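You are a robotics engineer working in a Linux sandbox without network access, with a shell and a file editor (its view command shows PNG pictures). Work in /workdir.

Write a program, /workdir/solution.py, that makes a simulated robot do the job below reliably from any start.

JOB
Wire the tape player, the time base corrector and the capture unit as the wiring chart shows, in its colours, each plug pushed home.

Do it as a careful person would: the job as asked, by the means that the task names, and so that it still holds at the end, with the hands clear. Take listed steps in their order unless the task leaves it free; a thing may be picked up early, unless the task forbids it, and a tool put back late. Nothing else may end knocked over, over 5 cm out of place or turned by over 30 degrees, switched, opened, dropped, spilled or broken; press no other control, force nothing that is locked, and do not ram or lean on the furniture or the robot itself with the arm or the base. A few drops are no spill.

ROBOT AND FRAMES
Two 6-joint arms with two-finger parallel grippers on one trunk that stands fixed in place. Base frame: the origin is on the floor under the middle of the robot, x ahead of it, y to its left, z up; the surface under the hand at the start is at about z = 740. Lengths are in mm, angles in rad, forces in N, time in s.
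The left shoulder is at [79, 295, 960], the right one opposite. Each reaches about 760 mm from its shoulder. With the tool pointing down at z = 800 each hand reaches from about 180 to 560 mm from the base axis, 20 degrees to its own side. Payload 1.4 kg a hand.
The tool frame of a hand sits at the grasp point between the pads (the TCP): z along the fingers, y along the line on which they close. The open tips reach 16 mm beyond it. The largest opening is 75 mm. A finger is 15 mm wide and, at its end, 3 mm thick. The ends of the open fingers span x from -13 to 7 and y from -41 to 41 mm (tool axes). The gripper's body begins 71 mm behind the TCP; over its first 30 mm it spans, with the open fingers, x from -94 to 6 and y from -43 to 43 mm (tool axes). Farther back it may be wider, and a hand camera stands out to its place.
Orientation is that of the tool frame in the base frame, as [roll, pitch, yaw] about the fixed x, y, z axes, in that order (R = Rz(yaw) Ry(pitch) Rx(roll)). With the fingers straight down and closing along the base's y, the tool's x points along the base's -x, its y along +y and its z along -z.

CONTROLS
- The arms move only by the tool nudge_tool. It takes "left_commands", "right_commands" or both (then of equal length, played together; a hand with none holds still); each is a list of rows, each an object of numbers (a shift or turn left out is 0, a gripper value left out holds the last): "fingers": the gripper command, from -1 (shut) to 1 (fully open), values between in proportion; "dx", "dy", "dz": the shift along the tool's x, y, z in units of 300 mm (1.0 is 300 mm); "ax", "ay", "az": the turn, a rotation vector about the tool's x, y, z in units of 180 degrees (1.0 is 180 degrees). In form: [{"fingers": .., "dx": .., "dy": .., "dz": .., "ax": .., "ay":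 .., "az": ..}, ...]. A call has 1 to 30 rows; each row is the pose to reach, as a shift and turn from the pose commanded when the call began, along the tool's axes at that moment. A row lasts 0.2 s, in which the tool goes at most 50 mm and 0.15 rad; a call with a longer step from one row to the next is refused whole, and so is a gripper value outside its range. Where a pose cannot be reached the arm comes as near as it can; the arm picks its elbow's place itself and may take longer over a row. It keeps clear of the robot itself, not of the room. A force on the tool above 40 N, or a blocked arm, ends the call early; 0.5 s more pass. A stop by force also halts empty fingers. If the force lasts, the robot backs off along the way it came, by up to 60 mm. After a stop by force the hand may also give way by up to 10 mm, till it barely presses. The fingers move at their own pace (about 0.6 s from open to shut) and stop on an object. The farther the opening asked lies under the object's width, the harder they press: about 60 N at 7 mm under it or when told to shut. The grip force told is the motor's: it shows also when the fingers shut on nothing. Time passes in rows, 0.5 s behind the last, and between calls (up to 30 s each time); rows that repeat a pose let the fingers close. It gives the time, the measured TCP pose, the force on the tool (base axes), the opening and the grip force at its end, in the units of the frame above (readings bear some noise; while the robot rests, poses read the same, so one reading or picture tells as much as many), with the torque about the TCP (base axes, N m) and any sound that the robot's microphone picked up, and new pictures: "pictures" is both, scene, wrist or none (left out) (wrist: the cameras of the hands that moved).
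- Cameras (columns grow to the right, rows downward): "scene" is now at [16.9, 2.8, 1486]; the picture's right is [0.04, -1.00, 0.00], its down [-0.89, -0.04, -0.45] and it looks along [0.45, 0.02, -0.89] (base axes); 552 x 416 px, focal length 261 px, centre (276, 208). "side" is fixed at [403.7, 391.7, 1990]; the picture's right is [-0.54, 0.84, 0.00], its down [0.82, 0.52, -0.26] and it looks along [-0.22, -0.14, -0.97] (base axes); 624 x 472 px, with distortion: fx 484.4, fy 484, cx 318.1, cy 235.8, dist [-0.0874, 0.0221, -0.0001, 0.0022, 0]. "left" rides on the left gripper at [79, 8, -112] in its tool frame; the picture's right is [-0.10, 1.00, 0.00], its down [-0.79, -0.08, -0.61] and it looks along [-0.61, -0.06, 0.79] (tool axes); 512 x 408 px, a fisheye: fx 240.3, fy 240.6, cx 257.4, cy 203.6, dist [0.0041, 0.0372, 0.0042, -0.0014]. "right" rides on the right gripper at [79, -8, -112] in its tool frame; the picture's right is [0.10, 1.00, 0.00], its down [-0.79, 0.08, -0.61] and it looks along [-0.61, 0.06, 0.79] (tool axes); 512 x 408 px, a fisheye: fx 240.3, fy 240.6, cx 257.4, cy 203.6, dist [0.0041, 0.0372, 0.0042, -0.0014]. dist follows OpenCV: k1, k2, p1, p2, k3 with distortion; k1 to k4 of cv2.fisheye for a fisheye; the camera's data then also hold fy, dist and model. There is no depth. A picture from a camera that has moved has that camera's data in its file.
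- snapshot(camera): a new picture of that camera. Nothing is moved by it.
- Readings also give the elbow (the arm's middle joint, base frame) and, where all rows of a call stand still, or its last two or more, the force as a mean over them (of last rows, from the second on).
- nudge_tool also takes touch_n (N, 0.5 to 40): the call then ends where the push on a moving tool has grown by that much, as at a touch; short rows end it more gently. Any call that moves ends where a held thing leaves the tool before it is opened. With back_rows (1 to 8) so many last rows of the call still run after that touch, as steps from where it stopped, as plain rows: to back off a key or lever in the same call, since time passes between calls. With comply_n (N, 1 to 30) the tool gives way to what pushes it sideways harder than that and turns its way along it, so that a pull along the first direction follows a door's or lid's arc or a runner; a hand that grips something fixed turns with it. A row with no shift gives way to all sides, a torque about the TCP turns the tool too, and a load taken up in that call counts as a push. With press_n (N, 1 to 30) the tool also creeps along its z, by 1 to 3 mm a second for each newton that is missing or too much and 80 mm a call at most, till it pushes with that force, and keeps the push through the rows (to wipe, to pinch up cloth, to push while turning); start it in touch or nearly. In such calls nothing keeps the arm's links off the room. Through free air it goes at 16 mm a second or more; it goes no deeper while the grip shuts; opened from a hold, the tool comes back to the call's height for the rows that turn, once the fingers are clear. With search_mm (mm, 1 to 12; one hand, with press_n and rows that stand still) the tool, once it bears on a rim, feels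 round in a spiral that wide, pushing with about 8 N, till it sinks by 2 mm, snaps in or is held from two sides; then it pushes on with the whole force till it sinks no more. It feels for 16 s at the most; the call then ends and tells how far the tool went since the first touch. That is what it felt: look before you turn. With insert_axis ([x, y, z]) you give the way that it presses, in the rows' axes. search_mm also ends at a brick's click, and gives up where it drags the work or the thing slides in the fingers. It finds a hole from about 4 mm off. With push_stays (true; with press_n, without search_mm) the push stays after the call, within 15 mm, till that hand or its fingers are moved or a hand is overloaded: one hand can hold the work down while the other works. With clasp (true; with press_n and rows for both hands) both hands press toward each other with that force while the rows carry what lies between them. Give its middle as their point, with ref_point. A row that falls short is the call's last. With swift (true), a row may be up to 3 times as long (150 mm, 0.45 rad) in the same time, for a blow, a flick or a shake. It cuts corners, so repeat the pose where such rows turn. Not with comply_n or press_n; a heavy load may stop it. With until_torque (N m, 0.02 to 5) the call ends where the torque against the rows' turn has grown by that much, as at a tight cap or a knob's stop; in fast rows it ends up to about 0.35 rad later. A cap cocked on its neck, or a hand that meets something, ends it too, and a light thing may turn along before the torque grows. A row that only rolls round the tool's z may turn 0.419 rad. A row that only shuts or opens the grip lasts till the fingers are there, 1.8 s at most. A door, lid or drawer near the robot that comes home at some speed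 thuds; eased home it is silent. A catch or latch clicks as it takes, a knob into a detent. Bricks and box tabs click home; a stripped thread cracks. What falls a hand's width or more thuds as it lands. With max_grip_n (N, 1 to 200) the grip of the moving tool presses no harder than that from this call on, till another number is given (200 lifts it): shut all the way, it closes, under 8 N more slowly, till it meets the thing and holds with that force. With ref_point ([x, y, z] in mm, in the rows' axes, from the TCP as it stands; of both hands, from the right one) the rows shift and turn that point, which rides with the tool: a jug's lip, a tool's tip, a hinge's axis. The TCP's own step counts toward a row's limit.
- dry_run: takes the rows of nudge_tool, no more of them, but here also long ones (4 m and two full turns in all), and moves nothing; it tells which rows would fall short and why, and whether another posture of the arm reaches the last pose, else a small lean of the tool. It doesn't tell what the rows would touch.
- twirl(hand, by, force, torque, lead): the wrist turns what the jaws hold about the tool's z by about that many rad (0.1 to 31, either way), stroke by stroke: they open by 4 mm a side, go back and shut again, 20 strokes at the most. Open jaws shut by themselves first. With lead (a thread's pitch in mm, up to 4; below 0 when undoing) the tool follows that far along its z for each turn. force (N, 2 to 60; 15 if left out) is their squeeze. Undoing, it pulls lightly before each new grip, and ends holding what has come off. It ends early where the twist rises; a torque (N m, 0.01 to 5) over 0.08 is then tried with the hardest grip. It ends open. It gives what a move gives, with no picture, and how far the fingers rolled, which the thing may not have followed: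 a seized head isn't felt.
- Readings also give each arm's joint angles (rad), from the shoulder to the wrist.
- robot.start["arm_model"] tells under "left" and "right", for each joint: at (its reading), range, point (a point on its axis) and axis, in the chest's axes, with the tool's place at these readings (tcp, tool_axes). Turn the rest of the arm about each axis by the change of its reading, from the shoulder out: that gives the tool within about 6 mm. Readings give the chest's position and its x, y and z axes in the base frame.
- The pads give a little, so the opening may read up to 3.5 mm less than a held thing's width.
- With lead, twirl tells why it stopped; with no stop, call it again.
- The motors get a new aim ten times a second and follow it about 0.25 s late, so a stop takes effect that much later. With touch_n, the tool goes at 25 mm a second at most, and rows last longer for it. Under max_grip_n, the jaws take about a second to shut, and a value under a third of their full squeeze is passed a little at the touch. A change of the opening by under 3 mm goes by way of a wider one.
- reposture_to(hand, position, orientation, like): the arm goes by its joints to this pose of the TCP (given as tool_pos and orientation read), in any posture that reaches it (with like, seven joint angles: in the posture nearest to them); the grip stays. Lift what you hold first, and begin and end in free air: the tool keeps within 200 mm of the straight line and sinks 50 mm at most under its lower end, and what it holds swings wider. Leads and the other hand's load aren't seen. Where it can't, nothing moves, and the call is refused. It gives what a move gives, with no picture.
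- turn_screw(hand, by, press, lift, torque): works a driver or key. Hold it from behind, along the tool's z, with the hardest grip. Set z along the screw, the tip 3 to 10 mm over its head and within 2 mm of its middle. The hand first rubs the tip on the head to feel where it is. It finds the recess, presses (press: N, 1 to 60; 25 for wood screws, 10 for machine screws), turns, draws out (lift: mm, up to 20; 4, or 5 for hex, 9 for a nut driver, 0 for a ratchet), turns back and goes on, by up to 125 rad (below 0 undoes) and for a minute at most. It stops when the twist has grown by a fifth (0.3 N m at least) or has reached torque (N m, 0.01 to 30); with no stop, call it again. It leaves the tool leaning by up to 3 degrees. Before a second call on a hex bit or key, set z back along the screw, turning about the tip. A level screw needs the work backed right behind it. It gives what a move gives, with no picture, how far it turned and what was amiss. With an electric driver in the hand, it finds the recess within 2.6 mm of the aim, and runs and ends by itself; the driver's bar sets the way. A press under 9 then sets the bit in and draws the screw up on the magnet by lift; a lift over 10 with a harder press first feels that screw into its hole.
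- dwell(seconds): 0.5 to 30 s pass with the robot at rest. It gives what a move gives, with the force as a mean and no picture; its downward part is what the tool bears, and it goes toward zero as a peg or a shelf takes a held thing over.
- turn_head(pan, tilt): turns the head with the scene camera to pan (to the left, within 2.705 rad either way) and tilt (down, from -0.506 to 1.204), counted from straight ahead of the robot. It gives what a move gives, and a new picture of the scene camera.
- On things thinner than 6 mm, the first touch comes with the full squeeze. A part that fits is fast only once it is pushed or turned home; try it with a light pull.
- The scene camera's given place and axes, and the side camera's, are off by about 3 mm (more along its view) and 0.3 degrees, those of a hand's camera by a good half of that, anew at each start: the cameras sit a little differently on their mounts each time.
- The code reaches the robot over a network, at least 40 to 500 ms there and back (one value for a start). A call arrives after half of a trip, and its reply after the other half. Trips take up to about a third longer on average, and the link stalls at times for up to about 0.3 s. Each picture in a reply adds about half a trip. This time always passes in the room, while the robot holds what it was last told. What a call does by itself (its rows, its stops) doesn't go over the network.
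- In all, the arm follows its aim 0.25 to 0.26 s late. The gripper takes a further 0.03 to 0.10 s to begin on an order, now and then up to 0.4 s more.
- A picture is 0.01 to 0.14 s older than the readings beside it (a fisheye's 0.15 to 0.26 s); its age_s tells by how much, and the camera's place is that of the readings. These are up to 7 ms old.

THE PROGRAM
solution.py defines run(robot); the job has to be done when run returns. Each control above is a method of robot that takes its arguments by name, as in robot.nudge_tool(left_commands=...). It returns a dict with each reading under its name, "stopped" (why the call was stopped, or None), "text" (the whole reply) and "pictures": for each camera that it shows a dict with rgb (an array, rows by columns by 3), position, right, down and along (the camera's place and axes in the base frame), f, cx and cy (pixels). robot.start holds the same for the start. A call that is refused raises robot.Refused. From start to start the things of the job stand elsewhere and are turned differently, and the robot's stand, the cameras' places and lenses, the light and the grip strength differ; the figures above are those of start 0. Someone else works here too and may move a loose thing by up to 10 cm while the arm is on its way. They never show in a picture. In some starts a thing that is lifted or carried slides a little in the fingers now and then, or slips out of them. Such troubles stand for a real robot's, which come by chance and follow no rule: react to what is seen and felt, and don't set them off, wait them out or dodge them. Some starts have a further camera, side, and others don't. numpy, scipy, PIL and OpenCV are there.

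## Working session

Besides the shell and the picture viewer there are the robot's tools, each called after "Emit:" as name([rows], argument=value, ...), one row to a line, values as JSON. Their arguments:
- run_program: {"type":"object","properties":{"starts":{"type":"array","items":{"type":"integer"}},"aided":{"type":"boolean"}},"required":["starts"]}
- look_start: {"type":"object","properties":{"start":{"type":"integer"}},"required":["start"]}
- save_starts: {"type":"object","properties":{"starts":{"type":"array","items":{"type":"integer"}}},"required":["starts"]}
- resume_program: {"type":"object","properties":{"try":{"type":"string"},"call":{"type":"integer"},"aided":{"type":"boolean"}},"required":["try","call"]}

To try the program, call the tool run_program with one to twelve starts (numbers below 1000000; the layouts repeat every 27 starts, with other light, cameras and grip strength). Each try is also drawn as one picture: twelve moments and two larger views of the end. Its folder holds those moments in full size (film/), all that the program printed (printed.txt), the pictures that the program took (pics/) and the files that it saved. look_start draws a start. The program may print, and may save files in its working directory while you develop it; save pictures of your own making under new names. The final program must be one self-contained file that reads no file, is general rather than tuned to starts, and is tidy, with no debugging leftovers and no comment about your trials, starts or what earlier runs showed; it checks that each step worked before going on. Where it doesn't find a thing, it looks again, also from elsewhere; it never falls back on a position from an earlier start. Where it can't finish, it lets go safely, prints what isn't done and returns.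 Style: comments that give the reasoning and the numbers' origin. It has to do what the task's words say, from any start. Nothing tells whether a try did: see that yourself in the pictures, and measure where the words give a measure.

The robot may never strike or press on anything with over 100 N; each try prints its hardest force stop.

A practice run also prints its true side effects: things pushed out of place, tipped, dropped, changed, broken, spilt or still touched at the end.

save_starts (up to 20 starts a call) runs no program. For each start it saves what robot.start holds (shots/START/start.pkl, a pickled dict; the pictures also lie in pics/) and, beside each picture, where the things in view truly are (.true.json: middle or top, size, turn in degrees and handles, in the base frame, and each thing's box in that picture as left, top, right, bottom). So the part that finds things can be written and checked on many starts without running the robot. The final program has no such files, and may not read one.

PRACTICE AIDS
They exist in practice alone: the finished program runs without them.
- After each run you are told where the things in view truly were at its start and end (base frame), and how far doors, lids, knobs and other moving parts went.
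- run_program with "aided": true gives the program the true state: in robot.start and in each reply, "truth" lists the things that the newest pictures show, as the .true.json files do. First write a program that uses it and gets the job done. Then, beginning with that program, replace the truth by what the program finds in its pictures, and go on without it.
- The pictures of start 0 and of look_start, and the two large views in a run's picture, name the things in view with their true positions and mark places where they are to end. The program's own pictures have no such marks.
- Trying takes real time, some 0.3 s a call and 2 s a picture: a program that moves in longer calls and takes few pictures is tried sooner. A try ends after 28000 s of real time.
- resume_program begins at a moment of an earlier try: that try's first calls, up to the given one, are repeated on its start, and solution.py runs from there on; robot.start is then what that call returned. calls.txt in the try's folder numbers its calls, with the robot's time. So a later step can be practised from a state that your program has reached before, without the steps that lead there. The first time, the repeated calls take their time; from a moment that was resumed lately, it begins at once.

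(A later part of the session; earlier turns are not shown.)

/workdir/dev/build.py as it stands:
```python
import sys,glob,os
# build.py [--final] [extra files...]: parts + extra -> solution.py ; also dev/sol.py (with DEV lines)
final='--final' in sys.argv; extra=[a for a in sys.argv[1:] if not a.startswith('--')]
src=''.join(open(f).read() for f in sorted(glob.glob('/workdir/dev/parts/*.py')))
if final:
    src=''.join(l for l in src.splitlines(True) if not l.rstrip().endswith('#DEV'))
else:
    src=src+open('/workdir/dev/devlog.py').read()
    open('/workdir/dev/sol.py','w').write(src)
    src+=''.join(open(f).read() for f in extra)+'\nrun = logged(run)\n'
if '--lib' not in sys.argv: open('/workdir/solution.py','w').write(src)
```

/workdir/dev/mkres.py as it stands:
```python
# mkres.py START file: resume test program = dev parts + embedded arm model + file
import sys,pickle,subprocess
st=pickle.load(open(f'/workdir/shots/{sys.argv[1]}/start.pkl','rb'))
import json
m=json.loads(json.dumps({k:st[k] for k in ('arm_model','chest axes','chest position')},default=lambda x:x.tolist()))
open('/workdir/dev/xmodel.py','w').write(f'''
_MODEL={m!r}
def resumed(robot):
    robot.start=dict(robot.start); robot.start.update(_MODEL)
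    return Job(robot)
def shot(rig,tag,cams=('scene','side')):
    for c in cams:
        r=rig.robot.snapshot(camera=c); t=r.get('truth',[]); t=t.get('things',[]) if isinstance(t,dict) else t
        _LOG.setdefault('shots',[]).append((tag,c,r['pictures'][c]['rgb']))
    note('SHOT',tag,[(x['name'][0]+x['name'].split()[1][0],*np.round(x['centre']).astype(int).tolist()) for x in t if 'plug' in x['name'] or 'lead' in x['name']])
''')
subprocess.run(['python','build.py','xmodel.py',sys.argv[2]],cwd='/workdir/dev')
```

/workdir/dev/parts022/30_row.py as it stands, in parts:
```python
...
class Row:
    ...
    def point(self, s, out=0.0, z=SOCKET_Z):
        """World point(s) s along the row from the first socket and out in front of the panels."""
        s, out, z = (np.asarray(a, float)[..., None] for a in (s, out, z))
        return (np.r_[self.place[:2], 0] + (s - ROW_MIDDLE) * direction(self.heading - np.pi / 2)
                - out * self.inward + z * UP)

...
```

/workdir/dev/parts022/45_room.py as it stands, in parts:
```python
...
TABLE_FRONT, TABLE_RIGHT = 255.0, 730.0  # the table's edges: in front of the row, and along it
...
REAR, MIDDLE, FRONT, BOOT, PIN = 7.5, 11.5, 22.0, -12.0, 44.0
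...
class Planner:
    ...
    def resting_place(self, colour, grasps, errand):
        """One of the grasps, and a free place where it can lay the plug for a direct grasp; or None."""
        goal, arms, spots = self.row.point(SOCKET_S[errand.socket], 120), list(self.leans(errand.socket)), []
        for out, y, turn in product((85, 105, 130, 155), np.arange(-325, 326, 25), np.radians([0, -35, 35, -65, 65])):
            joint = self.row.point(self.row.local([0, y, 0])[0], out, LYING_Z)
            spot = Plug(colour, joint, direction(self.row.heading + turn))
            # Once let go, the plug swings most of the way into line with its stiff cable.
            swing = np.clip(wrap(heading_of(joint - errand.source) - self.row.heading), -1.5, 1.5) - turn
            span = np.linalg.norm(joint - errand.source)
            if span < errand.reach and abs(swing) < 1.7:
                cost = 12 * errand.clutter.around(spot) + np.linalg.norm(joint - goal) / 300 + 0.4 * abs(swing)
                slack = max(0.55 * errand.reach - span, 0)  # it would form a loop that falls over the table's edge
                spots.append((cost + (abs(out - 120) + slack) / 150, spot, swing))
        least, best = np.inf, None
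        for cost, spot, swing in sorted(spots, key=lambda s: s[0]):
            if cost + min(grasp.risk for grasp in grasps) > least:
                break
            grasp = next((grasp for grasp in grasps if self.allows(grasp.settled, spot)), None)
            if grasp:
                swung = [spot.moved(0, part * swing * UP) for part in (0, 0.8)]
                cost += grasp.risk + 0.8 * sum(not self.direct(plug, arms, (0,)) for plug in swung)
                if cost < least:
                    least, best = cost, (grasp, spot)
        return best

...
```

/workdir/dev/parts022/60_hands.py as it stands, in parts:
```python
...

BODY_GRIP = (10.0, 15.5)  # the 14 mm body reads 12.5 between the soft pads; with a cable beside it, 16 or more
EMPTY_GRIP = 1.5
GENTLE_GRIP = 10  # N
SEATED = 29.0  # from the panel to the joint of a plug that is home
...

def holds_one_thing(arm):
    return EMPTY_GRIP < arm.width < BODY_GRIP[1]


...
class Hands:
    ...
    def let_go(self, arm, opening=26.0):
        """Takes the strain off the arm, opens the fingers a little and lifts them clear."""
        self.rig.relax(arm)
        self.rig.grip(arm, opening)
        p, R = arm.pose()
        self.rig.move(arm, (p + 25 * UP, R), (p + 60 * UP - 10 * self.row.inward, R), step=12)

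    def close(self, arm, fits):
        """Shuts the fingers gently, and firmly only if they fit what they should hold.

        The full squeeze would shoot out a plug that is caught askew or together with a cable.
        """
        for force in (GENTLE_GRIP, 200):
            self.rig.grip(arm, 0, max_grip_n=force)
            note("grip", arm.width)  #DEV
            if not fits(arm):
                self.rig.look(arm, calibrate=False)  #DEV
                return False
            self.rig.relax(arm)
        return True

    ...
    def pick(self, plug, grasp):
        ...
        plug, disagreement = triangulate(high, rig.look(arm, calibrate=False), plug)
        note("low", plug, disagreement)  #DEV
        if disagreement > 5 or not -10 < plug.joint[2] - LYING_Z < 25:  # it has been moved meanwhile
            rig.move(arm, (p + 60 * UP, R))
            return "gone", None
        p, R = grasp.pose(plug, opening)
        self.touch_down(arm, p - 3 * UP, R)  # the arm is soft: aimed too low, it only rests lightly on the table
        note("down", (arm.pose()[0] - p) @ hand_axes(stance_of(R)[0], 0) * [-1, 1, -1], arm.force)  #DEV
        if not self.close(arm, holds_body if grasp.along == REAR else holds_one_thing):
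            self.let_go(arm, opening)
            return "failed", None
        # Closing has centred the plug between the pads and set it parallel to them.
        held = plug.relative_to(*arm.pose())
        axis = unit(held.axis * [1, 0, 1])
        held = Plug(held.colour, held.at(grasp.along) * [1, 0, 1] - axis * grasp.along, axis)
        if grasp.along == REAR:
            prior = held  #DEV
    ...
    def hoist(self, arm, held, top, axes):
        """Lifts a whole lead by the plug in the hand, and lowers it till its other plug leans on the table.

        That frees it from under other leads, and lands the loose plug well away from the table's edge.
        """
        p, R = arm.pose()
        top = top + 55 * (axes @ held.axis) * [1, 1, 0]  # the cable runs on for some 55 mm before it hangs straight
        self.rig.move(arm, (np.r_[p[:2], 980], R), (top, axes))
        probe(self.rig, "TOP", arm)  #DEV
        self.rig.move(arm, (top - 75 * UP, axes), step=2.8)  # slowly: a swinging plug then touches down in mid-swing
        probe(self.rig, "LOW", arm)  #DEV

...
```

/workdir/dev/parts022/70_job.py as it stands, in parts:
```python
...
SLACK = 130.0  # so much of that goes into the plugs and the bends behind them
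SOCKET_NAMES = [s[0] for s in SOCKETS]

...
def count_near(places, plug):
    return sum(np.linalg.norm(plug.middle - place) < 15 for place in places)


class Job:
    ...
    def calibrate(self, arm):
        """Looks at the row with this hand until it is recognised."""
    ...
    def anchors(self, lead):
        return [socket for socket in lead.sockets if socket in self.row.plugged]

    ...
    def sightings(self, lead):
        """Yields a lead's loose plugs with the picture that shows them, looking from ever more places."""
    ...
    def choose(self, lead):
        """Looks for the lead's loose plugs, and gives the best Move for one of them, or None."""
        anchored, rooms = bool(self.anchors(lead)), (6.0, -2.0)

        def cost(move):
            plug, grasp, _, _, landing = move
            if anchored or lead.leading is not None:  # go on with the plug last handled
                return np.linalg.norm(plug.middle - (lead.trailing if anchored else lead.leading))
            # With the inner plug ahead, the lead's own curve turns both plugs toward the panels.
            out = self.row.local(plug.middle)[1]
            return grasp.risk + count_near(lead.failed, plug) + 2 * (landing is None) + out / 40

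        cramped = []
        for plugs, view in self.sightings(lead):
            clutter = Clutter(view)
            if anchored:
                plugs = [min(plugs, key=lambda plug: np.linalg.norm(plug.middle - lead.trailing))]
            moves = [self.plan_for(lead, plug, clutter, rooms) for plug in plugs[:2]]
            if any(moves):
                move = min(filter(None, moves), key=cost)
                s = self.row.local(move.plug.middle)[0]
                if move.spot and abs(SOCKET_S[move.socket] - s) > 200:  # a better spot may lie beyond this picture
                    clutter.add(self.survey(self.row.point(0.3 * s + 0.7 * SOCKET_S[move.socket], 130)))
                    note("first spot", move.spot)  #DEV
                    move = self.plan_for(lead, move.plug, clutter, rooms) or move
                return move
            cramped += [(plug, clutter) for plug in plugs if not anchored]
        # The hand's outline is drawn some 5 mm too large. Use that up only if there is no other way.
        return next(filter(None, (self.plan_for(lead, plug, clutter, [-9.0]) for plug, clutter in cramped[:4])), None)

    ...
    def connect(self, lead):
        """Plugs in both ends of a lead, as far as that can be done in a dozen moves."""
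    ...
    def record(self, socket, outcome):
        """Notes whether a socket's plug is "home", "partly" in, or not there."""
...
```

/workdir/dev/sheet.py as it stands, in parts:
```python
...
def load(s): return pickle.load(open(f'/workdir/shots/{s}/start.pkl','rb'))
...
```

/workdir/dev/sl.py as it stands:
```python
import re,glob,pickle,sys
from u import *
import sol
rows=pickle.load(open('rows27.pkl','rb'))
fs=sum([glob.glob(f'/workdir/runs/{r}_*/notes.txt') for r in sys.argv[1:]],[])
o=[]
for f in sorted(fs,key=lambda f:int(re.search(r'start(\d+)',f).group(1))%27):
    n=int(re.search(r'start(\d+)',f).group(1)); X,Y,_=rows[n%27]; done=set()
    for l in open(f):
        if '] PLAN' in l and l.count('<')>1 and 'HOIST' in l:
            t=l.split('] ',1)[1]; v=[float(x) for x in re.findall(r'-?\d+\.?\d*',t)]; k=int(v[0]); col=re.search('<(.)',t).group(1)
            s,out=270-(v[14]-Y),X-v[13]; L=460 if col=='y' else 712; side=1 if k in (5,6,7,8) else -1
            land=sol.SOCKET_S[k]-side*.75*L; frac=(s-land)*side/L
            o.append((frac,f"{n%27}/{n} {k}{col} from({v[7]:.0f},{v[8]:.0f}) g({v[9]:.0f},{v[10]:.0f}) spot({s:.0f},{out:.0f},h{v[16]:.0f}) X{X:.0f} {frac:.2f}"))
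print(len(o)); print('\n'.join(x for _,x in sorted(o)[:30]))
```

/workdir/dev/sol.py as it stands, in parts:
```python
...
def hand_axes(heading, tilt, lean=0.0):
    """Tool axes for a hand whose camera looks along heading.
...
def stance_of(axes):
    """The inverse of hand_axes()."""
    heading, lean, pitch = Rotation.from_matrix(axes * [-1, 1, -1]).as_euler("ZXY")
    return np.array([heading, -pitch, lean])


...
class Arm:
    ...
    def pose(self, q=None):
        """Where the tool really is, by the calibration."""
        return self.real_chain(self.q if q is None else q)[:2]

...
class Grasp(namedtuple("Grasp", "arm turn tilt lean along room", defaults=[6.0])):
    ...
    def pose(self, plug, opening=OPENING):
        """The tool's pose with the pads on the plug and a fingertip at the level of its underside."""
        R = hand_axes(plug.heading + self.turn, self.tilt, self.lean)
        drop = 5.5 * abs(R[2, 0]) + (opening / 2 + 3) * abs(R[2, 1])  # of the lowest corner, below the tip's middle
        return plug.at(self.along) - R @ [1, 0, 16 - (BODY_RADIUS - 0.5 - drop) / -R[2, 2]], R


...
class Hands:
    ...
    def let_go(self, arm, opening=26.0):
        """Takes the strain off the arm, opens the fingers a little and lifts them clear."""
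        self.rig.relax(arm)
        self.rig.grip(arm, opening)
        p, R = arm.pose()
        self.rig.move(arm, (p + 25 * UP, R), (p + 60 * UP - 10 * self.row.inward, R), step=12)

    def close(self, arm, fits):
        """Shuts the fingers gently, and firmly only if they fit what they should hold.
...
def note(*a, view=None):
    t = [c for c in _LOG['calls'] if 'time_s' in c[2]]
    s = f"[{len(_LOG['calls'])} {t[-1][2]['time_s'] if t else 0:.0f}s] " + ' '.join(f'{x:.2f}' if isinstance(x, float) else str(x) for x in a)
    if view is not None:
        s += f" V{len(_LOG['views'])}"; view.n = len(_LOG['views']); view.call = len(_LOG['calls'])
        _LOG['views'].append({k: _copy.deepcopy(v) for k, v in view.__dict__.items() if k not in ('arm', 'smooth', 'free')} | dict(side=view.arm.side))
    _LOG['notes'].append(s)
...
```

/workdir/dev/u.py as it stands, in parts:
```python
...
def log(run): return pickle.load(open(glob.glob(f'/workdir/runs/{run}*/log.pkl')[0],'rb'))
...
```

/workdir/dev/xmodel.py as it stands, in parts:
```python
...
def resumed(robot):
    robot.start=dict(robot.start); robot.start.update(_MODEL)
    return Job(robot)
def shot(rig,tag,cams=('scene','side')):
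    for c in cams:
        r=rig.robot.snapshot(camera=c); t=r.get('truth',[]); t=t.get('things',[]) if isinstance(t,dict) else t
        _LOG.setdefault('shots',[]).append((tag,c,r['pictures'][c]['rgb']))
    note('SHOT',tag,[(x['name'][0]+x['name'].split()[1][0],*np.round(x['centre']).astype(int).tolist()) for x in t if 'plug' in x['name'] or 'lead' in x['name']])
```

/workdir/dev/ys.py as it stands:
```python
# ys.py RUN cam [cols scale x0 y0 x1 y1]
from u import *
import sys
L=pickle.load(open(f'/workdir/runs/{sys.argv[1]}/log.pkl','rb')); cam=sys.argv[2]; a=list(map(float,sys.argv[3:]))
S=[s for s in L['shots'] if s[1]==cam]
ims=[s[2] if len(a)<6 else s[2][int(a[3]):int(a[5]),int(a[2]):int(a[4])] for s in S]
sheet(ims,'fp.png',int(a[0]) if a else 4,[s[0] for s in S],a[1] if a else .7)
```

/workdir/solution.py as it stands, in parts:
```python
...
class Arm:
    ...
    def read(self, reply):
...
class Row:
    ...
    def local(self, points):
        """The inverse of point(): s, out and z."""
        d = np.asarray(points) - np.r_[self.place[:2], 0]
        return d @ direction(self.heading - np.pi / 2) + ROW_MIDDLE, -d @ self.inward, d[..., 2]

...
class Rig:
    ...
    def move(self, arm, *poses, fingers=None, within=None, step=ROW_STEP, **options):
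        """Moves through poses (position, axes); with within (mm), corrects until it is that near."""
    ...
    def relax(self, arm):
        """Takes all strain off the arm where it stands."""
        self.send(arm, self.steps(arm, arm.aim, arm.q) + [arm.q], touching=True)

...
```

View /workdir/dev/v/fp.png

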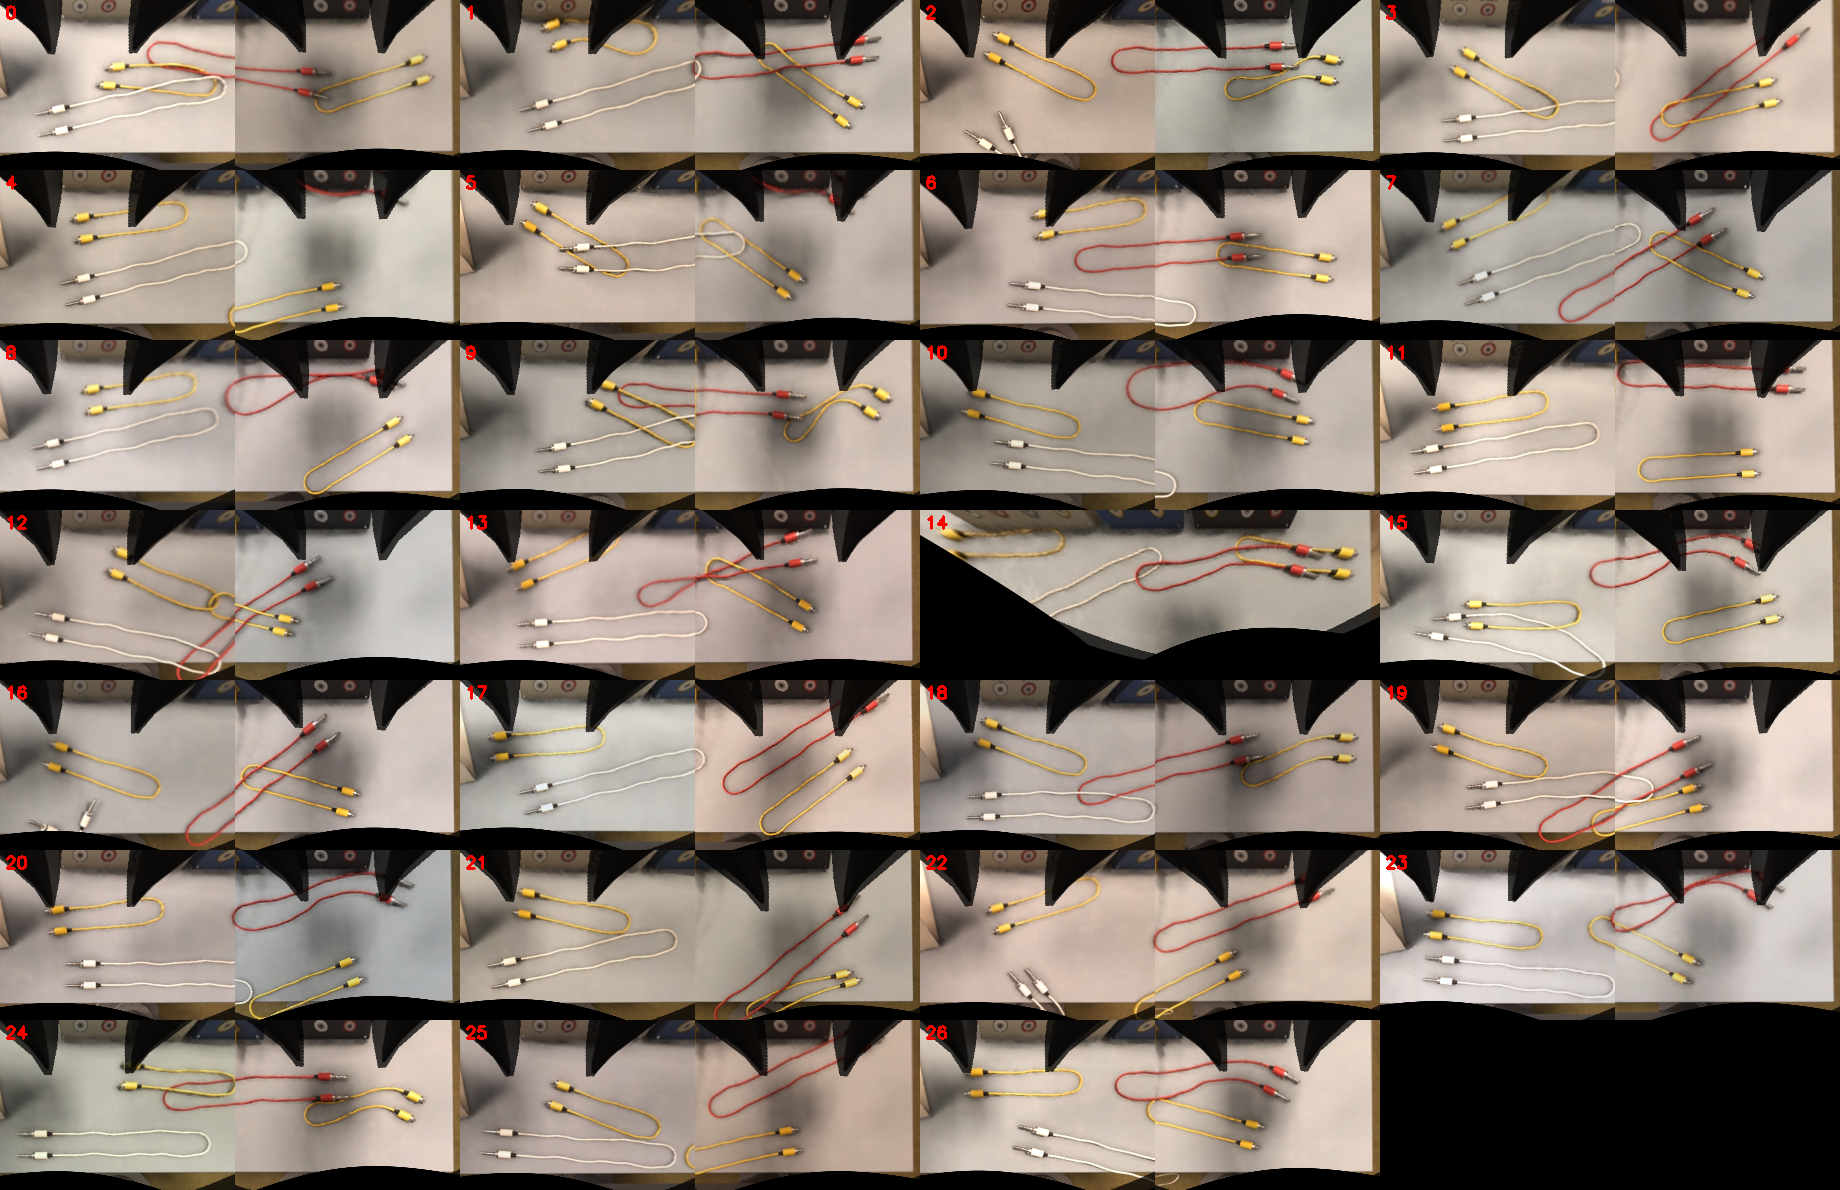

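```bash
cd /workdir/dev; python sl.py 019 020 | head -24; cat y1.py y2.py
```

```text
57
17/44 7w from(3,176) g(-25,-8) spot(16,130,h-65) X433 0.09
14/41 7w from(11,172) g(-25,15) spot(27,103,h34) X485 0.10
17/44 7w from(-84,157) g(0,-8) spot(66,155,h-65) X433 0.16
17/44 7w from(-85,158) g(20,-8) spot(66,155,h-65) X433 0.16
5/32 4y from(509,171) g(20,-8) spot(494,105,h64) X431 0.24
26/53 4y from(505,169) g(0,-8) spot(467,133,h65) X537 0.30
1/28 5y from(39,53) g(0,-8) spot(122,108,h-65) X535 0.30
22/49 7w from(81,235) g(0,-8) spot(214,131,h-35) X485 0.36
8/35 7w from(-42,208) g(-25,15) spot(217,85,h-35) X433 0.37
5/32 1r from(584,26) g(12,-8) spot(316,129,h-0) X431 0.38
19/46 7w from(60,172) g(-25,15) spot(236,105,h-35) X536 0.40
18/45 7w from(26,211) g(-25,15) spot(243,105,h-1) X485 0.41
9/36 7w from(37,203) g(-25,-8) spot(245,155,h-0) X536 0.41
2/29 7w from(14,224) g(0,-8) spot(246,128,h-65) X481 0.41
20/47 1r from(624,22) g(12,15) spot(245,130,h35) X483 0.48
4/31 1r from(627,16) g(0,15) spot(242,108,h65) X535 0.48
4/31 1r from(628,-24) g(12,15) spot(242,108,h35) X535 0.48
10/64 1r from(555,70) g(25,15) spot(240,133,h35) X487 0.48
9/36 4y from(679,71) g(12,15) spot(371,156,h65) X536 0.50
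1/28 7w from(146,49) g(0,15) spot(323,157,h-0) X535 0.52
9/36 7w from(23,23) g(0,-8) spot(345,155,h-65) X536 0.55
1/28 4y from(625,163) g(0,15) spot(349,158,h65) X535 0.55
5/32 1r from(613,-6) g(25,15) spot(191,104,h35) X431 0.55

def run(robot):
    job=resumed(robot); rig=job.rig; arm=rig.arms['right']; job.row.place=np.array([486.,-100.,0.])
    p,R=arm.pose(); note('at',p,np.degrees(stance_of(R)),arm.width)
    held=Plug('yellow',[1,0,10],R.T@direction(stance_of(R)[0]))
    shot(rig,'start')
    job.hands.lift_off(arm,held); shot(rig,'off')
    lead=job.leads[1]; landing=job.landing(lead,-1,170); top,axes=hoisting_pose(arm,landing,lead.length)
    top=top+55*(axes@held.axis)*[1,1,0]
    p,R=arm.pose()
    path,_=rig.path_to(arm,[(np.r_[p[:2],980],R),(top,axes)])
    note('path',len(path),landing,top)
    for i in range(0,len(path),3):
        rig.follow(arm,path[i:i+3]); shot(rig,f'z{arm.pose()[0][2]:.0f}')
    rig.move(arm,(top-75*UP,axes),step=2.8); shot(rig,'low')

VAR='hard'
def run(robot):
    job=resumed(robot); rig=job.rig; arm=rig.arms['left']; job.row.place=np.array([486.,50.,0.])
    p,R=arm.pose(); note('at',p,np.degrees(stance_of(R)),arm.width,arm.force)
    shot(rig,'down',['left'])
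    if VAR!='none':
        rig.grip(arm,0,max_grip_n=10); note('grip',arm.width,arm.force); shot(rig,'gentle',['left'])
    if VAR=='hard':
        rig.grip(arm,0,max_grip_n=200); note('grip',arm.width,arm.force); shot(rig,'hard',['left'])
    p,R=arm.pose()
    rig.move(arm,(p+25*UP,R),step=8); shot(rig,'up25',['left'])
    if VAR!='none':
        rig.grip(arm,0,max_grip_n=200); note('grip',arm.width,arm.force)
    rig.move(arm,(p+70*UP,R),step=12); shot(rig,'up70',['left'])
    rig.grip(arm,50); rig.move(arm,(p+130*UP,R),step=12); shot(rig,'open',['left'])
```

```bash
cd /workdir/dev; grep SHOT ../runs/024_start1006/notes.txt | cut -c1-260; python - <<'E'
from u import *
L=pickle.load(open('/workdir/runs/024_start1006/log.pkl','rb'))
print([(s[0],s[1],s[2].shape) for s in L['shots']])
E
python ys.py 024_start1006 scene 4 1.0
```

```text
[2 0s] SHOT start [('wl', 349, -38, 742), ('wp', 265, 135, 747), ('wp', 304, 150, 747), ('rl', 310, -160, 743), ('rp', 390, -336, 747), ('rp', 428, -314, 747), ('yl', 357, -77, 760), ('yp', 471, 8, 776), ('yp', 471, -161, 776), ('yl', 349, -299, 744), ('yp', 2
[5 348s] SHOT off [('wl', 349, -38, 742), ('wp', 265, 135, 747), ('wp', 304, 150, 747), ('rl', 311, -159, 743), ('rp', 409, -321, 747), ('rp', 428, -313, 747), ('yl', 357, -77, 760), ('yp', 471, 8, 776), ('yp', 471, -161, 776), ('yl', 353, -291, 748), ('yp', 2
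[8 350s] SHOT z871 [('wl', 349, -38, 742), ('wp', 265, 135, 747), ('wp', 304, 150, 747), ('rl', 315, -159, 744), ('rp', 418, -318, 750), ('rp', 431, -312, 747), ('yl', 357, -77, 759), ('yp', 471, 8, 776), ('yp', 471, -161, 776), ('yl', 343, -304, 772), ('yp', 
[11 353s] SHOT z953 [('wl', 349, -38, 742), ('wp', 265, 135, 747), ('wp', 304, 150, 747), ('rl', 316, -170, 749), ('rp', 421, -328, 757), ('rp', 431, -312, 747), ('yl', 357, -77, 759), ('yp', 471, 8, 776), ('yp', 471, -161, 776), ('yl', 330, -329, 812), ('yp',
[14 355s] SHOT z1006 [('wl', 349, -38, 742), ('wp', 265, 135, 747), ('wp', 304, 150, 747), ('rl', 314, -176, 764), ('rp', 401, -327, 787), ('rp', 431, -312, 747), ('yl', 357, -77, 759), ('yp', 471, 8, 776), ('yp', 471, -161, 776), ('yl', 323, -339, 857), ('yp'
[17 358s] SHOT z1043 [('wl', 349, -38, 742), ('wp', 265, 135, 747), ('wp', 304, 150, 747), ('rl', 313, -181, 772), ('rp', 390, -338, 818), ('rp', 431, -311, 747), ('yl', 357, -77, 759), ('yp', 471, 8, 776), ('yp', 471, -161, 776), ('yl', 313, -347, 879), ('yp'
[20 360s] SHOT z1085 [('wl', 349, -38, 742), ('wp', 265, 135, 747), ('wp', 304, 150, 747), ('rl', 316, -183, 785), ('rp', 386, -343, 860), ('rp', 431, -309, 747), ('yl', 357, -77, 759), ('yp', 471, 8, 776), ('yp', 471, -161, 776), ('yl', 311, -343, 907), ('yp'
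[23 362s] SHOT z1124 [('wl', 350, -38, 742), ('wp', 265, 135, 747), ('wp', 304, 150, 747), ('rl', 279, -344, 769), ('rp', 375, -341, 806), ('rp', 454, -308, 747), ('yl', 357, -77, 758), ('yp', 471, 8, 776), ('yp', 471, -161, 776), ('yl', 335, -390, 926), ('yp'
[26 365s] SHOT z1166 [('wl', 350, -38, 742), ('wp', 265, 135, 747), ('wp', 304, 150, 747), ('rl', 283, -342, 774), ('rp', 368, -334, 774), ('rp', 454, -308, 747), ('yl', 357, -77, 758), ('yp', 471, 8, 776), ('yp', 471, -161, 776), ('yl', 332, -398, 962), ('yp'
[29 367s] SHOT z1203 [('wl', 350, -38, 742), ('wp', 265, 135, 747), ('wp', 304, 150, 747), ('rl', 296, -370, 780), ('rp', 349, -361, 772), ('rp', 454, -308, 747), ('yl', 357, -77, 758), ('yp', 471, 8, 776), ('yp', 471, -161, 776), ('yl', 335, -420, 993), ('yp'
[32 370s] SHOT z1231 [('wl', 350, -38, 742), ('wp', 265, 135, 747), ('wp', 304, 150, 747), ('rl', 302, -385, 781), ('rp', 317, -369, 761), ('rp', 454, -308, 747), ('yl', 357, -77, 758), ('yp', 471, 8, 776), ('yp', 471, -161, 776), ('yl', 345, -432, 1018), ('yp
[36 379s] SHOT low [('wl', 350, -38, 742), ('wp', 265, 135, 747), ('wp', 304, 150, 747), ('rl', 302, -369, 762), ('rp', 318, -365, 747), ('rp', 454, -308, 747), ('yl', 357, -77, 758), ('yp', 471, 8, 776), ('yp', 471, -161, 776), ('yl', 351, -398, 960), ('yp', 
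[('start', 'scene', (416, 552, 3)), ('start', 'side', (472, 624, 3)), ('off', 'scene', (416, 552, 3)), ('off', 'side', (472, 624, 3)), ('z871', 'scene', (416, 552, 3)), ('z871', 'side', (472, 624, 3)), ('z953', 'scene', (416, 552, 3)), ('z953', 'side', (472, 624, 3)), ('z1006', 'scene', (416, 552, 3)), ('z1006', 'side', (472, 624, 3)), ('z1043', 'scene', (416, 552, 3)), ('z1043', 'side', (472, 624, 3)), ('z1085', 'scene', (416, 552, 3)), ('z1085', 'side', (472, 624, 3)), ('z1124', 'scene', (416, 552, 3)), ('z1124', 'side', (472, 624, 3)), ('z1166', 'scene', (416, 552, 3)), ('z1166', 'side', (472, 624, 3)), ('z1203', 'scene', (416, 552, 3)), ('z1203', 'side', (472, 624, 3)), ('z1231', 'scene', (416, 552, 3)), ('z1231', 'side', (472, 624, 3)), ('low', 'scene', (416, 552, 3)), ('low', 'side', (472, 624, 3))]
```

View /workdir/dev/v/fp.png

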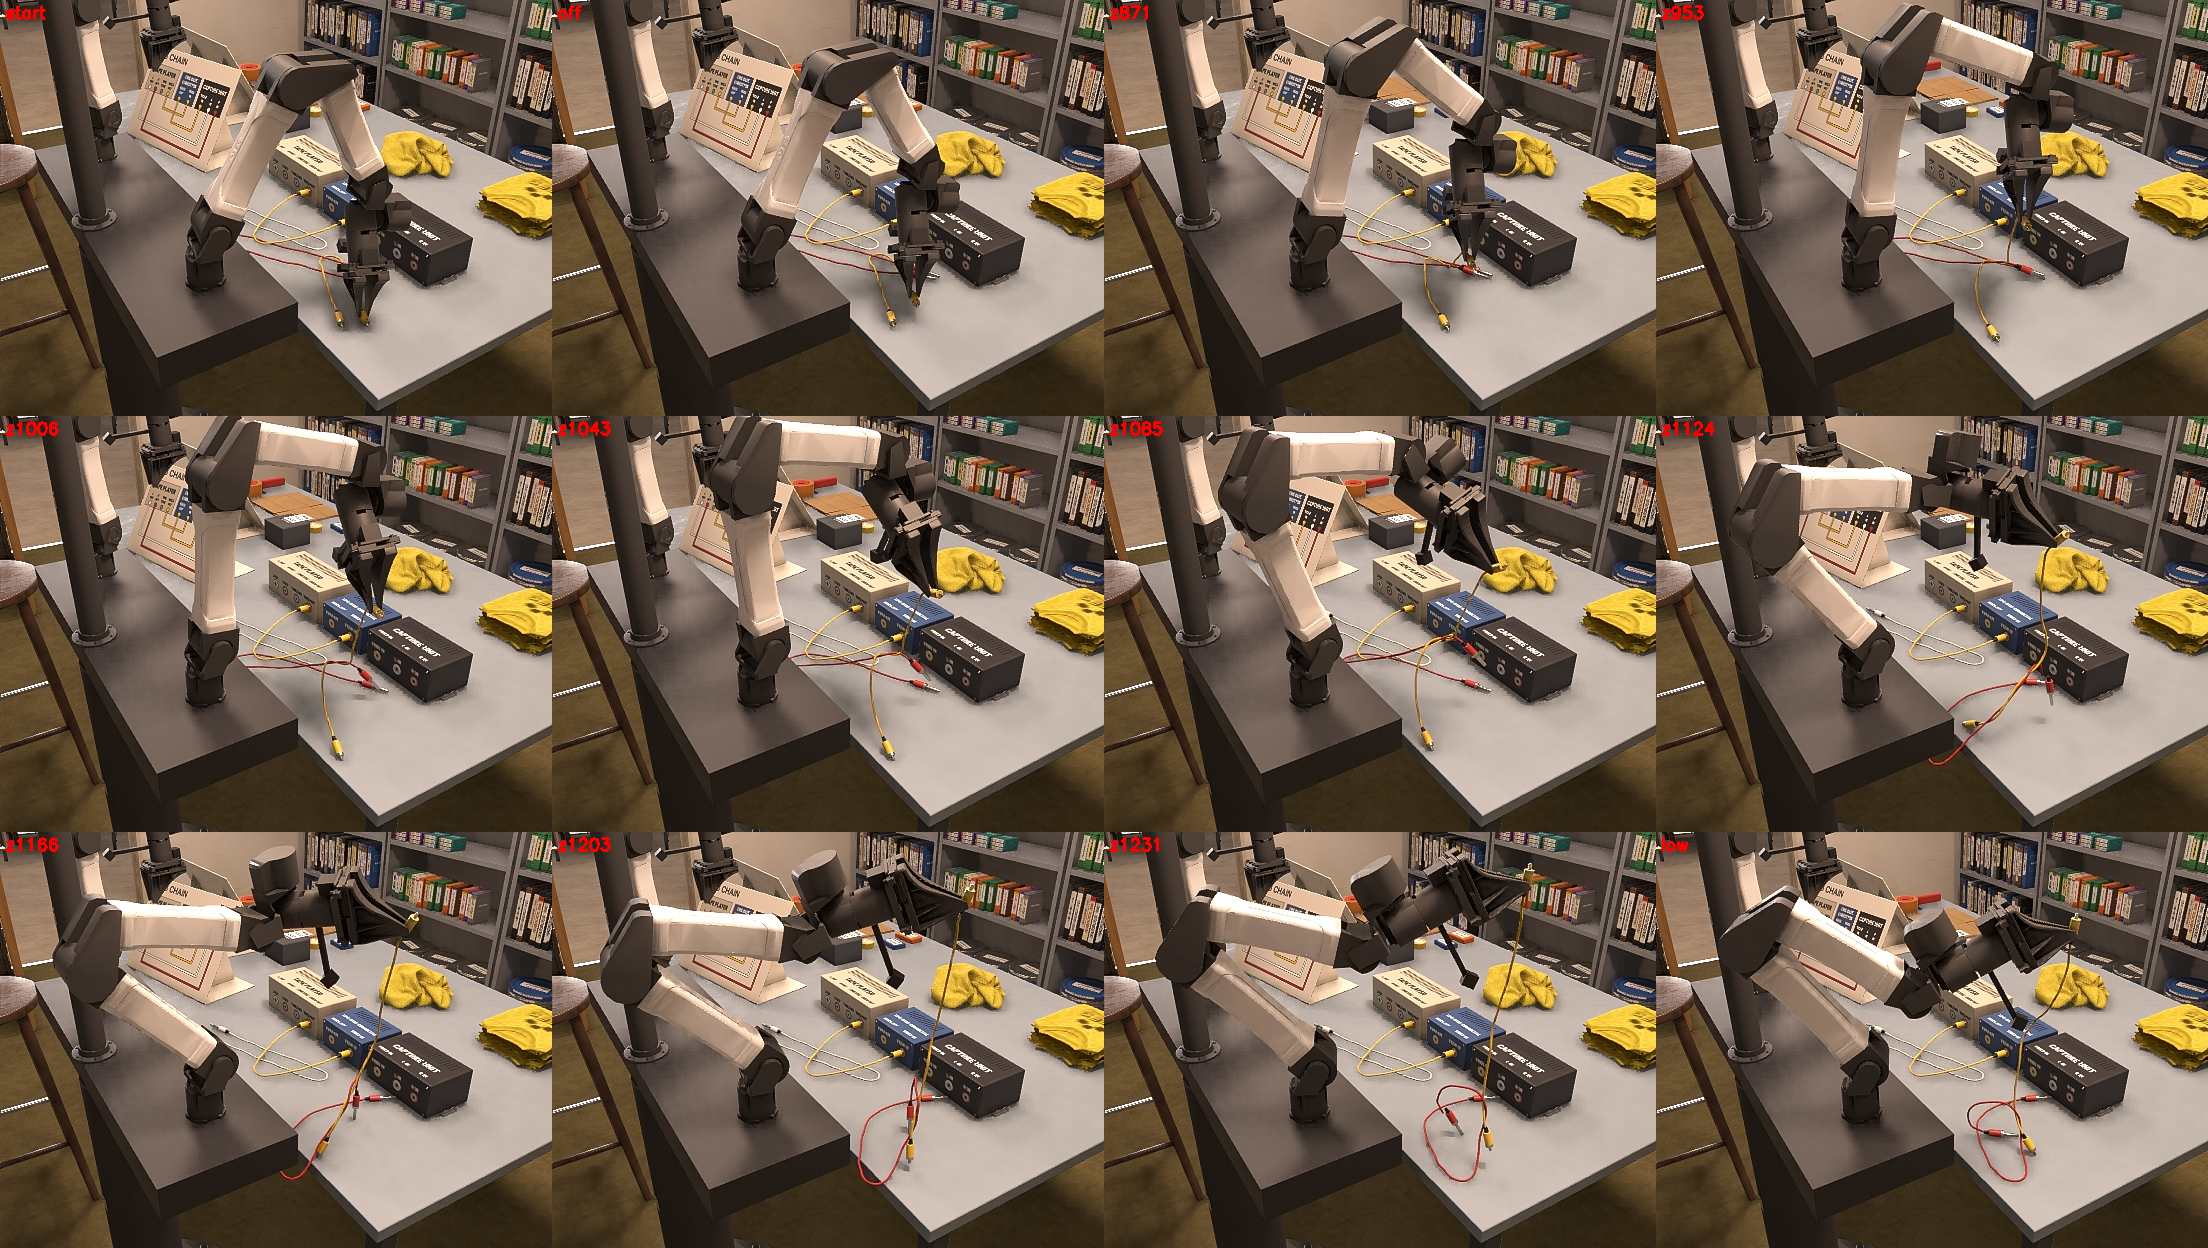

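```bash
cd /workdir/dev; python - <<'E'
import re
def sub(f,a,b):
    s=open(f).read(); assert s.count(a)==1,(f,a,s.count(a)); open(f,'w').write(s.replace(a,b))
H='parts/60_hands.py'
sub(H,'''BODY_GRIP = (10.0, 15.5)  # the 14 mm body reads 12.5 between the soft pads; with a cable beside it, 16 or more
EMPTY_GRIP = 1.5
''','''# What the opening reads between the soft pads.
BODY_GRIP = (10.0, 15.5)  # on the 14 mm body: about 13, more while it sits askew
LONE_BODY = 13.9  # gently held it reads 13.7 at most; with a cable caught under its side, 14.1 or more
THIN_GRIP = 8.0  # a cable, boot or pin reads 3 to 7
EMPTY_GRIP = 1.5
''')
sub(H,'''def holds_one_thing(arm):
    return EMPTY_GRIP < arm.width < BODY_GRIP[1]
''','''def holds_body_alone(arm):
    return BODY_GRIP[0] < arm.width < LONE_BODY


def holds_one_thing(arm):
    return EMPTY_GRIP < arm.width < THIN_GRIP or holds_body_alone(arm)
''')
sub(H,'''        The full squeeze would shoot out a plug that is caught askew or together with a cable.
        """''','''        The full squeeze would shoot out a plug that is caught askew or together with a cable,
        and it sinks a bare cable so deep into the pads that the hand reads as empty.
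        """''')
sub(H,'''            self.rig.relax(arm)
        return True
''','''            self.rig.relax(arm)
            if arm.width < THIN_GRIP:
                break
        return True
''')
sub(H,"holds_body if grasp.along == REAR else holds_one_thing","holds_body_alone if grasp.along == REAR else holds_one_thing")
sub(H,"self.rig.move(arm, (np.r_[p[:2], 980], R), (top, axes))","self.rig.move(arm, (np.r_[p[:2], 980], R), (top, axes), step=12)  # any lead lifted along gets time to slide off")
R='parts/45_room.py'
sub(R,'''                slack = max(0.55 * errand.reach - span, 0)  # it would form a loop that falls over the table's edge
                spots.append((cost + (abs(out - 120) + slack) / 150, spot, swing))''','''                slack = max(0.55 - span / errand.reach, 0)  # it would form a loop that falls over the table's edge
                spots.append((cost + abs(out - 120) / 150 + (slack / 0.1) ** 2, spot, swing))''')
J='parts/70_job.py'
sub(J,'''        anchored, rooms = bool(self.anchors(lead)), (6.0, -2.0)

        def cost(move):
            plug, grasp, _, _, landing = move
            if anchored or lead.leading is not None:  # go on with the plug last handled
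                return np.linalg.norm(plug.middle - (lead.trailing if anchored else lead.leading))
            # With the inner plug ahead, the lead's own curve turns both plugs toward the panels.
            out = self.row.local(plug.middle)[1]
            return grasp.risk + count_near(lead.failed, plug) + 2 * (landing is None) + out / 40

''','''        anchored, rooms = bool(self.anchors(lead)), (6.0, -2.0)
        alone = all(self.anchors(other) for other in self.leads if other is not lead)

        def cost(move):
            plug, grasp, _, _, landing = move
            if anchored or lead.leading is not None:  # go on with the plug last handled
                return np.linalg.norm(plug.middle - (lead.trailing if anchored else lead.leading))
            # With the inner plug ahead, the lead's own curve turns both plugs toward the panels. But a lead
            # that lies across this one slides down to the plug left behind, which mustn't be near the edge.
            outermost = max(self.row.local(each.middle)[1] for each in plugs[:2])
            order = self.row.local(plug.middle)[1] * (1 if alone or outermost < NEAR_EDGE else -1)
            return grasp.risk + count_near(lead.failed, plug) + 2 * (landing is None) + order / 40

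''')
sub(J,'''SOCKET_NAMES =''','''NEAR_EDGE = TABLE_FRONT - 70  # lifting one plug pushes the other 35 mm aside, and a loop swings as far again
SOCKET_NAMES =''')
E
python build.py; python -m pyflakes ../solution.py 2>/dev/null | head; awk 'length>120 && !/#DEV/' parts/*.py; grep -n "def find_plugs" -A40 parts/40_plug.py | head -70
```

```text
125:def find_plugs(view, where, height=LYING_Z):
126-    """Plugs that lie at this height, best first. where(points) tells the places that count."""
127-    grey = view.smooth[..., :3].mean(2)
128-    found = []
129-    for size in (1.0, 2.5):  # a boot is 5 to 15 pixels wide
130-        spot = cv2.GaussianBlur(grey, (0, 0), size) / (cv2.GaussianBlur(grey, (0, 0), 3 * size) + 5)
131-        dark = (spot < 0.88) & (spot == cv2.erode(spot, np.ones((5, 5)))) & (view.free > 0)
132-        found.append(np.argwhere(dark)[:, ::-1])
133-    boots = view.at_height(np.concatenate(found), height + 2) - 2 * UP
134-    boots = boots[where(boots) & (np.linalg.norm(boots - view.eye, axis=1) < 520)]
135-    if not len(boots):
136-        return []
137-    headings = direction(np.radians(np.arange(0, 360, 10)))
138-    axes = np.tile(headings, (len(boots), 1))
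139-    joints = np.repeat(boots, len(headings), 0) + 4.5 * axes
140-    rough = [Plug(colour, joints[i], axes[i], scores[i])
141-             for colour, scores in template_scores(view, joints, axes).items() for i in np.nonzero(scores > 0.42)[0]]
142-    steps = np.meshgrid([-2.5, -1.2, 0, 1.2, 2.5], [-2, -1, 0, 1, 2], [-0.1, -0.05, 0, 0.05, 0.1])
143-    steps = np.reshape(steps, (3, -1))  # along, across and turned
144-    plugs = []
145-    for plug in distinct(rough, 6)[:30]:
146-        axes = direction(plug.heading + steps[2])
147-        joints = plug.middle + (steps[0, :, None] - BODY_END / 2) * axes + steps[1, :, None] * np.cross(UP, axes)
148-        plugs += [Plug(colour, joints[scores.argmax()], axes[scores.argmax()], scores.max())
149-                  for colour, scores in template_scores(view, joints, axes).items()]
150-    return [plug for plug in distinct(plugs, 12) if plug.score > 0.55]
151-
152-
153-def distinct(plugs, gap):
154-    """The best of each group of plugs that claim the same place."""
155-    kept = []
156-    for plug in sorted(plugs, key=lambda p: -p.score):
157-        if all(min(np.linalg.norm(plug.middle - other.middle), np.linalg.norm(plug.at(-5) - other.at(-5)) + 3) > gap
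158-               for other in kept):
159-            kept.append(plug)
160-    return kept
161-
162-
163-def misfit(plug, patch, blur):
164-    """Renders a plug into a patch of a picture, and gives what that leaves unexplained.
165-
```

```bash
cd /workdir/dev; python - <<'E'
def sub(f,a,b):
    s=open(f).read(); assert s.count(a)==1,(f,a,s.count(a)); open(f,'w').write(s.replace(a,b))
J='parts/70_job.py'
sub(J,"        def cost(move):\n","        def cost(move, plugs):\n")
sub(J,"for each in plugs[:2])\n            order","for each in plugs)\n            order")
sub(J,"move = min(filter(None, moves), key=cost)","move = min(filter(None, moves), key=lambda each: cost(each, plugs[:2]))")
E
cat > y3.py <<'E'

def run(robot):
    job=resumed(robot); rig=job.rig; arm=rig.arms['left']; job.row.place=np.array([486.,50.,0.])
    p,R=arm.pose(); note('at',p,np.degrees(stance_of(R)),arm.width,arm.force)
    ok=job.hands.close(arm,holds_body_alone); note('closed',ok)
    job.hands.let_go(arm,28); shot(rig,'letgo',['left'])
    job.row.place=None if False else job.row.place
    rig.move(arm,(np.array([330,200,950.]),hand_axes(0,0)))
    job.row.plugged|={3,4,5}; job.home|={3,4,5}
    note('cal',[job.calibrate(rig.arms[s]) for s in ('right','left')])
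    lead=job.leads[1]; job.record(4,'home'); lead.trailing=p.copy(); lead.trailing[2]=747
    job.leads[0].trailing=job.row.point(0,130)
    plugs,view=next(job.sightings(lead)); lead.failed.append(plugs[0].middle); note('plug',plugs)
    job.connect(lead); shot(rig,'end',['scene'])
E
ls ../shots | tr '\n' ' '; grep -n "def fix" -A45 parts/30_row.py | head -90; sed -n 165,178p ../runs/022_start1012/calls.txt | cut -c1-120; cat ../runs/026_start1012/notes.txt | grep -v send | cut -c1-200 | head
```

```text
0 1 10 1006 1012 11 12 13 14 15 16 17 18 19 2 20 21 22 23 24 25 26 3 4 5 6 7 8 9 201:    def fix(self, view, search=False):
202-        """Learns from a picture; gives the number of landmarks that agree."""
203-        arm, drift = view.arm, self.columns(view.arm)[DRIFT]
204-        # The drifting part of the offsets is forgotten over some 0.4 rad of travel.
205-        keep, arm.travel = 0.95 * np.exp(-arm.travel / 0.4), 0.0
206-        arm.cal[DRIFT] *= keep
207-        self.cov[drift] *= keep
208-        self.cov[:, drift] *= keep
209-        self.cov[drift, drift] += (1 - keep ** 2) * ARM_SPREAD[DRIFT] ** 2
210-        view.place()
211-        prior, radii = self.state(), (8, 3)
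212-        if search:
213-            rings = search_rings(view)
214-            if not rings:
215-                return 0
216-            marks = np.array([(SOCKET_S[i], SOCKET_Z) for i in rings])
217-            self.absorb(view, marks, np.array(list(rings.values())), np.ones(len(marks)), prior)
218-        else:
219-            _, jac = self.jacobian(view, np.array([[self.local(view.tcp)[0], SOCKET_Z]]))
220-            if np.trace(jac @ self.cov @ jac.T) > 3.0 ** 2:
221-                radii = (18, 8, 3)
222-        for radius in radii:
223-            marks, pixels, noise = self.match_marks(view, radius)
224-            if len(marks) < 3:
225-                break
226-            cov, miss = self.absorb(view, marks, pixels, noise, prior)
227-        else:
228-            good = int((miss < 3 * noise).sum())
229-            view.miss = miss  #DEV
230-            if good >= max(3, 0.6 * len(marks)):
231-                self.cov = cov
232-                return good
233-        self.set_state(prior)
234-        view.place()
235-        return 0
165 362.8 s nudge_tool
166 362.9 s snapshot
167 365.6 s nudge_tool
168 367.2 s nudge_tool
169 368.8 s nudge_tool
170 370.2 s nudge_tool
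171 370.4 s snapshot
172 372.9 s nudge_tool
173 374.9 s nudge_tool
174 375.9 s nudge_tool
175 378.5 s nudge_tool
176 379.5 s nudge_tool
177 380.7 s nudge_tool
178 381.8 s nudge_tool
[0 0s] at [ 327.  -121.7  751.9] [-75.87  31.63  -0.42] 28.40 [ 0.8  0.3 -0.3]
[1 0s] SHOT down [('wl', 292, 138, 742), ('wp', 258, 328, 747), ('wp', 300, 331, 747), ('rl', 365, -84, 745), ('rp', 422, -270, 747), ('rp', 452, -212, 747), ('yl', 357, 75, 758), ('yp', 471, 158, 776
[2 382s] grip 14.10 [ 0.2  0.5 -0.2]
[3 382s] SHOT gentle [('wl', 292, 138, 742), ('wp', 258, 328, 747), ('wp', 300, 331, 747), ('rl', 364, -84, 745), ('rp', 422, -270, 747), ('rp', 449, -214, 747), ('yl', 357, 75, 758), ('yp', 471, 158,
[4 384s] grip 12.30 [ 0.4  0.1 -0.3]
[5 384s] SHOT hard [('wl', 292, 138, 742), ('wp', 258, 328, 747), ('wp', 300, 331, 747), ('rl', 365, -83, 745), ('rp', 422, -270, 747), ('rp', 449, -214, 747), ('yl', 357, 75, 758), ('yp', 471, 158, 7
[7 386s] SHOT up25 [('wl', 293, 138, 742), ('wp', 258, 328, 747), ('wp', 300, 331, 747), ('rl', 364, -82, 748), ('rp', 422, -270, 747), ('rp', 446, -216, 747), ('yl', 357, 75, 758), ('yp', 471, 158, 7
[8 388s] grip 12.30 [-0.3  0.6 -2.4]
[10 390s] SHOT up70 [('wl', 293, 138, 742), ('wp', 258, 328, 747), ('wp', 300, 331, 747), ('rl', 360, -85, 763), ('rp', 420, -270, 747), ('rp', 431, -218, 748), ('yl', 357, 74, 759), ('yp', 471, 158, 
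[11 391s]    TEXT heard: thud
```

```bash
cd /workdir/dev; sed -i '/None if False/d' y3.py; python mkres.py 1012 y3.py
```

```text
(no output)
```

Emit:
resume_program(try="022_start1012", call=174, aided=true)

```text
start 1012: the program ran to its end; ended at 535 s after 76 calls; force stops 0; side effects: none; picture: runs/027_start1012/film.png
truly, at the start (base frame, mm): white lead middle [292.0, 138.0, 742.0]; white plug middle [258.0, 328.0, 747.0], turned 176.0 degrees; white plug middle [300.0, 331.0, 747.0], turned 180.0 degrees; red lead middle [392.0, -18.0, 746.0]; red plug middle [419.0, -204.0, 747.0], turned 9.0 degrees; red plug middle [471.0, -195.0, 747.0], turned 19.0 degrees; yellow lead middle [444.0, 246.0, 743.0]; yellow plug middle [374.0, 347.0, 747.0], turned 42.0 degrees; yellow plug middle [413.0, 364.0, 747.0], turned -164.0 degrees; yellow lead middle [372.0, -100.0, 744.0]; yellow plug middle [291.0, -199.0, 747.0], turned 151.0 degrees; yellow plug middle [333.0, -213.0, 747.0], turned 147.0 degrees
truly, at the end (base frame, mm): white lead middle [292.0, 138.0, 742.0]; white plug middle [258.0, 328.0, 747.0], turned 173.0 degrees; white plug middle [300.0, 331.0, 747.0], turned 178.0 degrees; red lead middle [365.0, -82.0, 745.0]; red plug middle [423.0, -269.0, 747.0], turned -179.0 degrees; red plug middle [448.0, -220.0, 747.0], turned 54.0 degrees; yellow lead middle [357.0, 75.0, 758.0]; yellow plug middle [471.0, 158.0, 776.0], turned -89.0 degrees; yellow plug middle [471.0, -11.0, 776.0], turned -102.0 degrees; yellow lead middle [358.0, -25.0, 767.0]; yellow plug middle [471.0, -107.0, 776.0], turned -92.0 degrees; yellow plug middle [471.0, 61.0, 776.0], turned -89.0 degrees; wiring chart middle [384.0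, 684.0, 873.0], turned -78.0 degrees
```

```bash
cd /workdir/dev; ./t.sh 027_start1012; grep -h "grip\|closed\|cal \|plug \[" ../runs/027_start1012/notes.txt | cut -c1-200
```

```text
027_start1012 
[21] 6y s462,162 h-73 q0.88 R (0,15,0)@-12>350,-208,h-66 w6 |6y ok
[1 378s] grip 13.20
[3 381s] grip 12.60
[4 382s] closed True
[16 413s] cal [True, True]
[19 423s] plug [<yellow [ 316.3 -127.1  747. ] h-73.8 p0.0 s0.88>]
[30 450s] grip 5.90
[52 497s] grip 13.40
[54 499s] grip 12.30
```

```bash
cd /workdir/dev; python build.py; tail -3 ../solution.py
```

```text
    return wrapped

run = logged(run)
```

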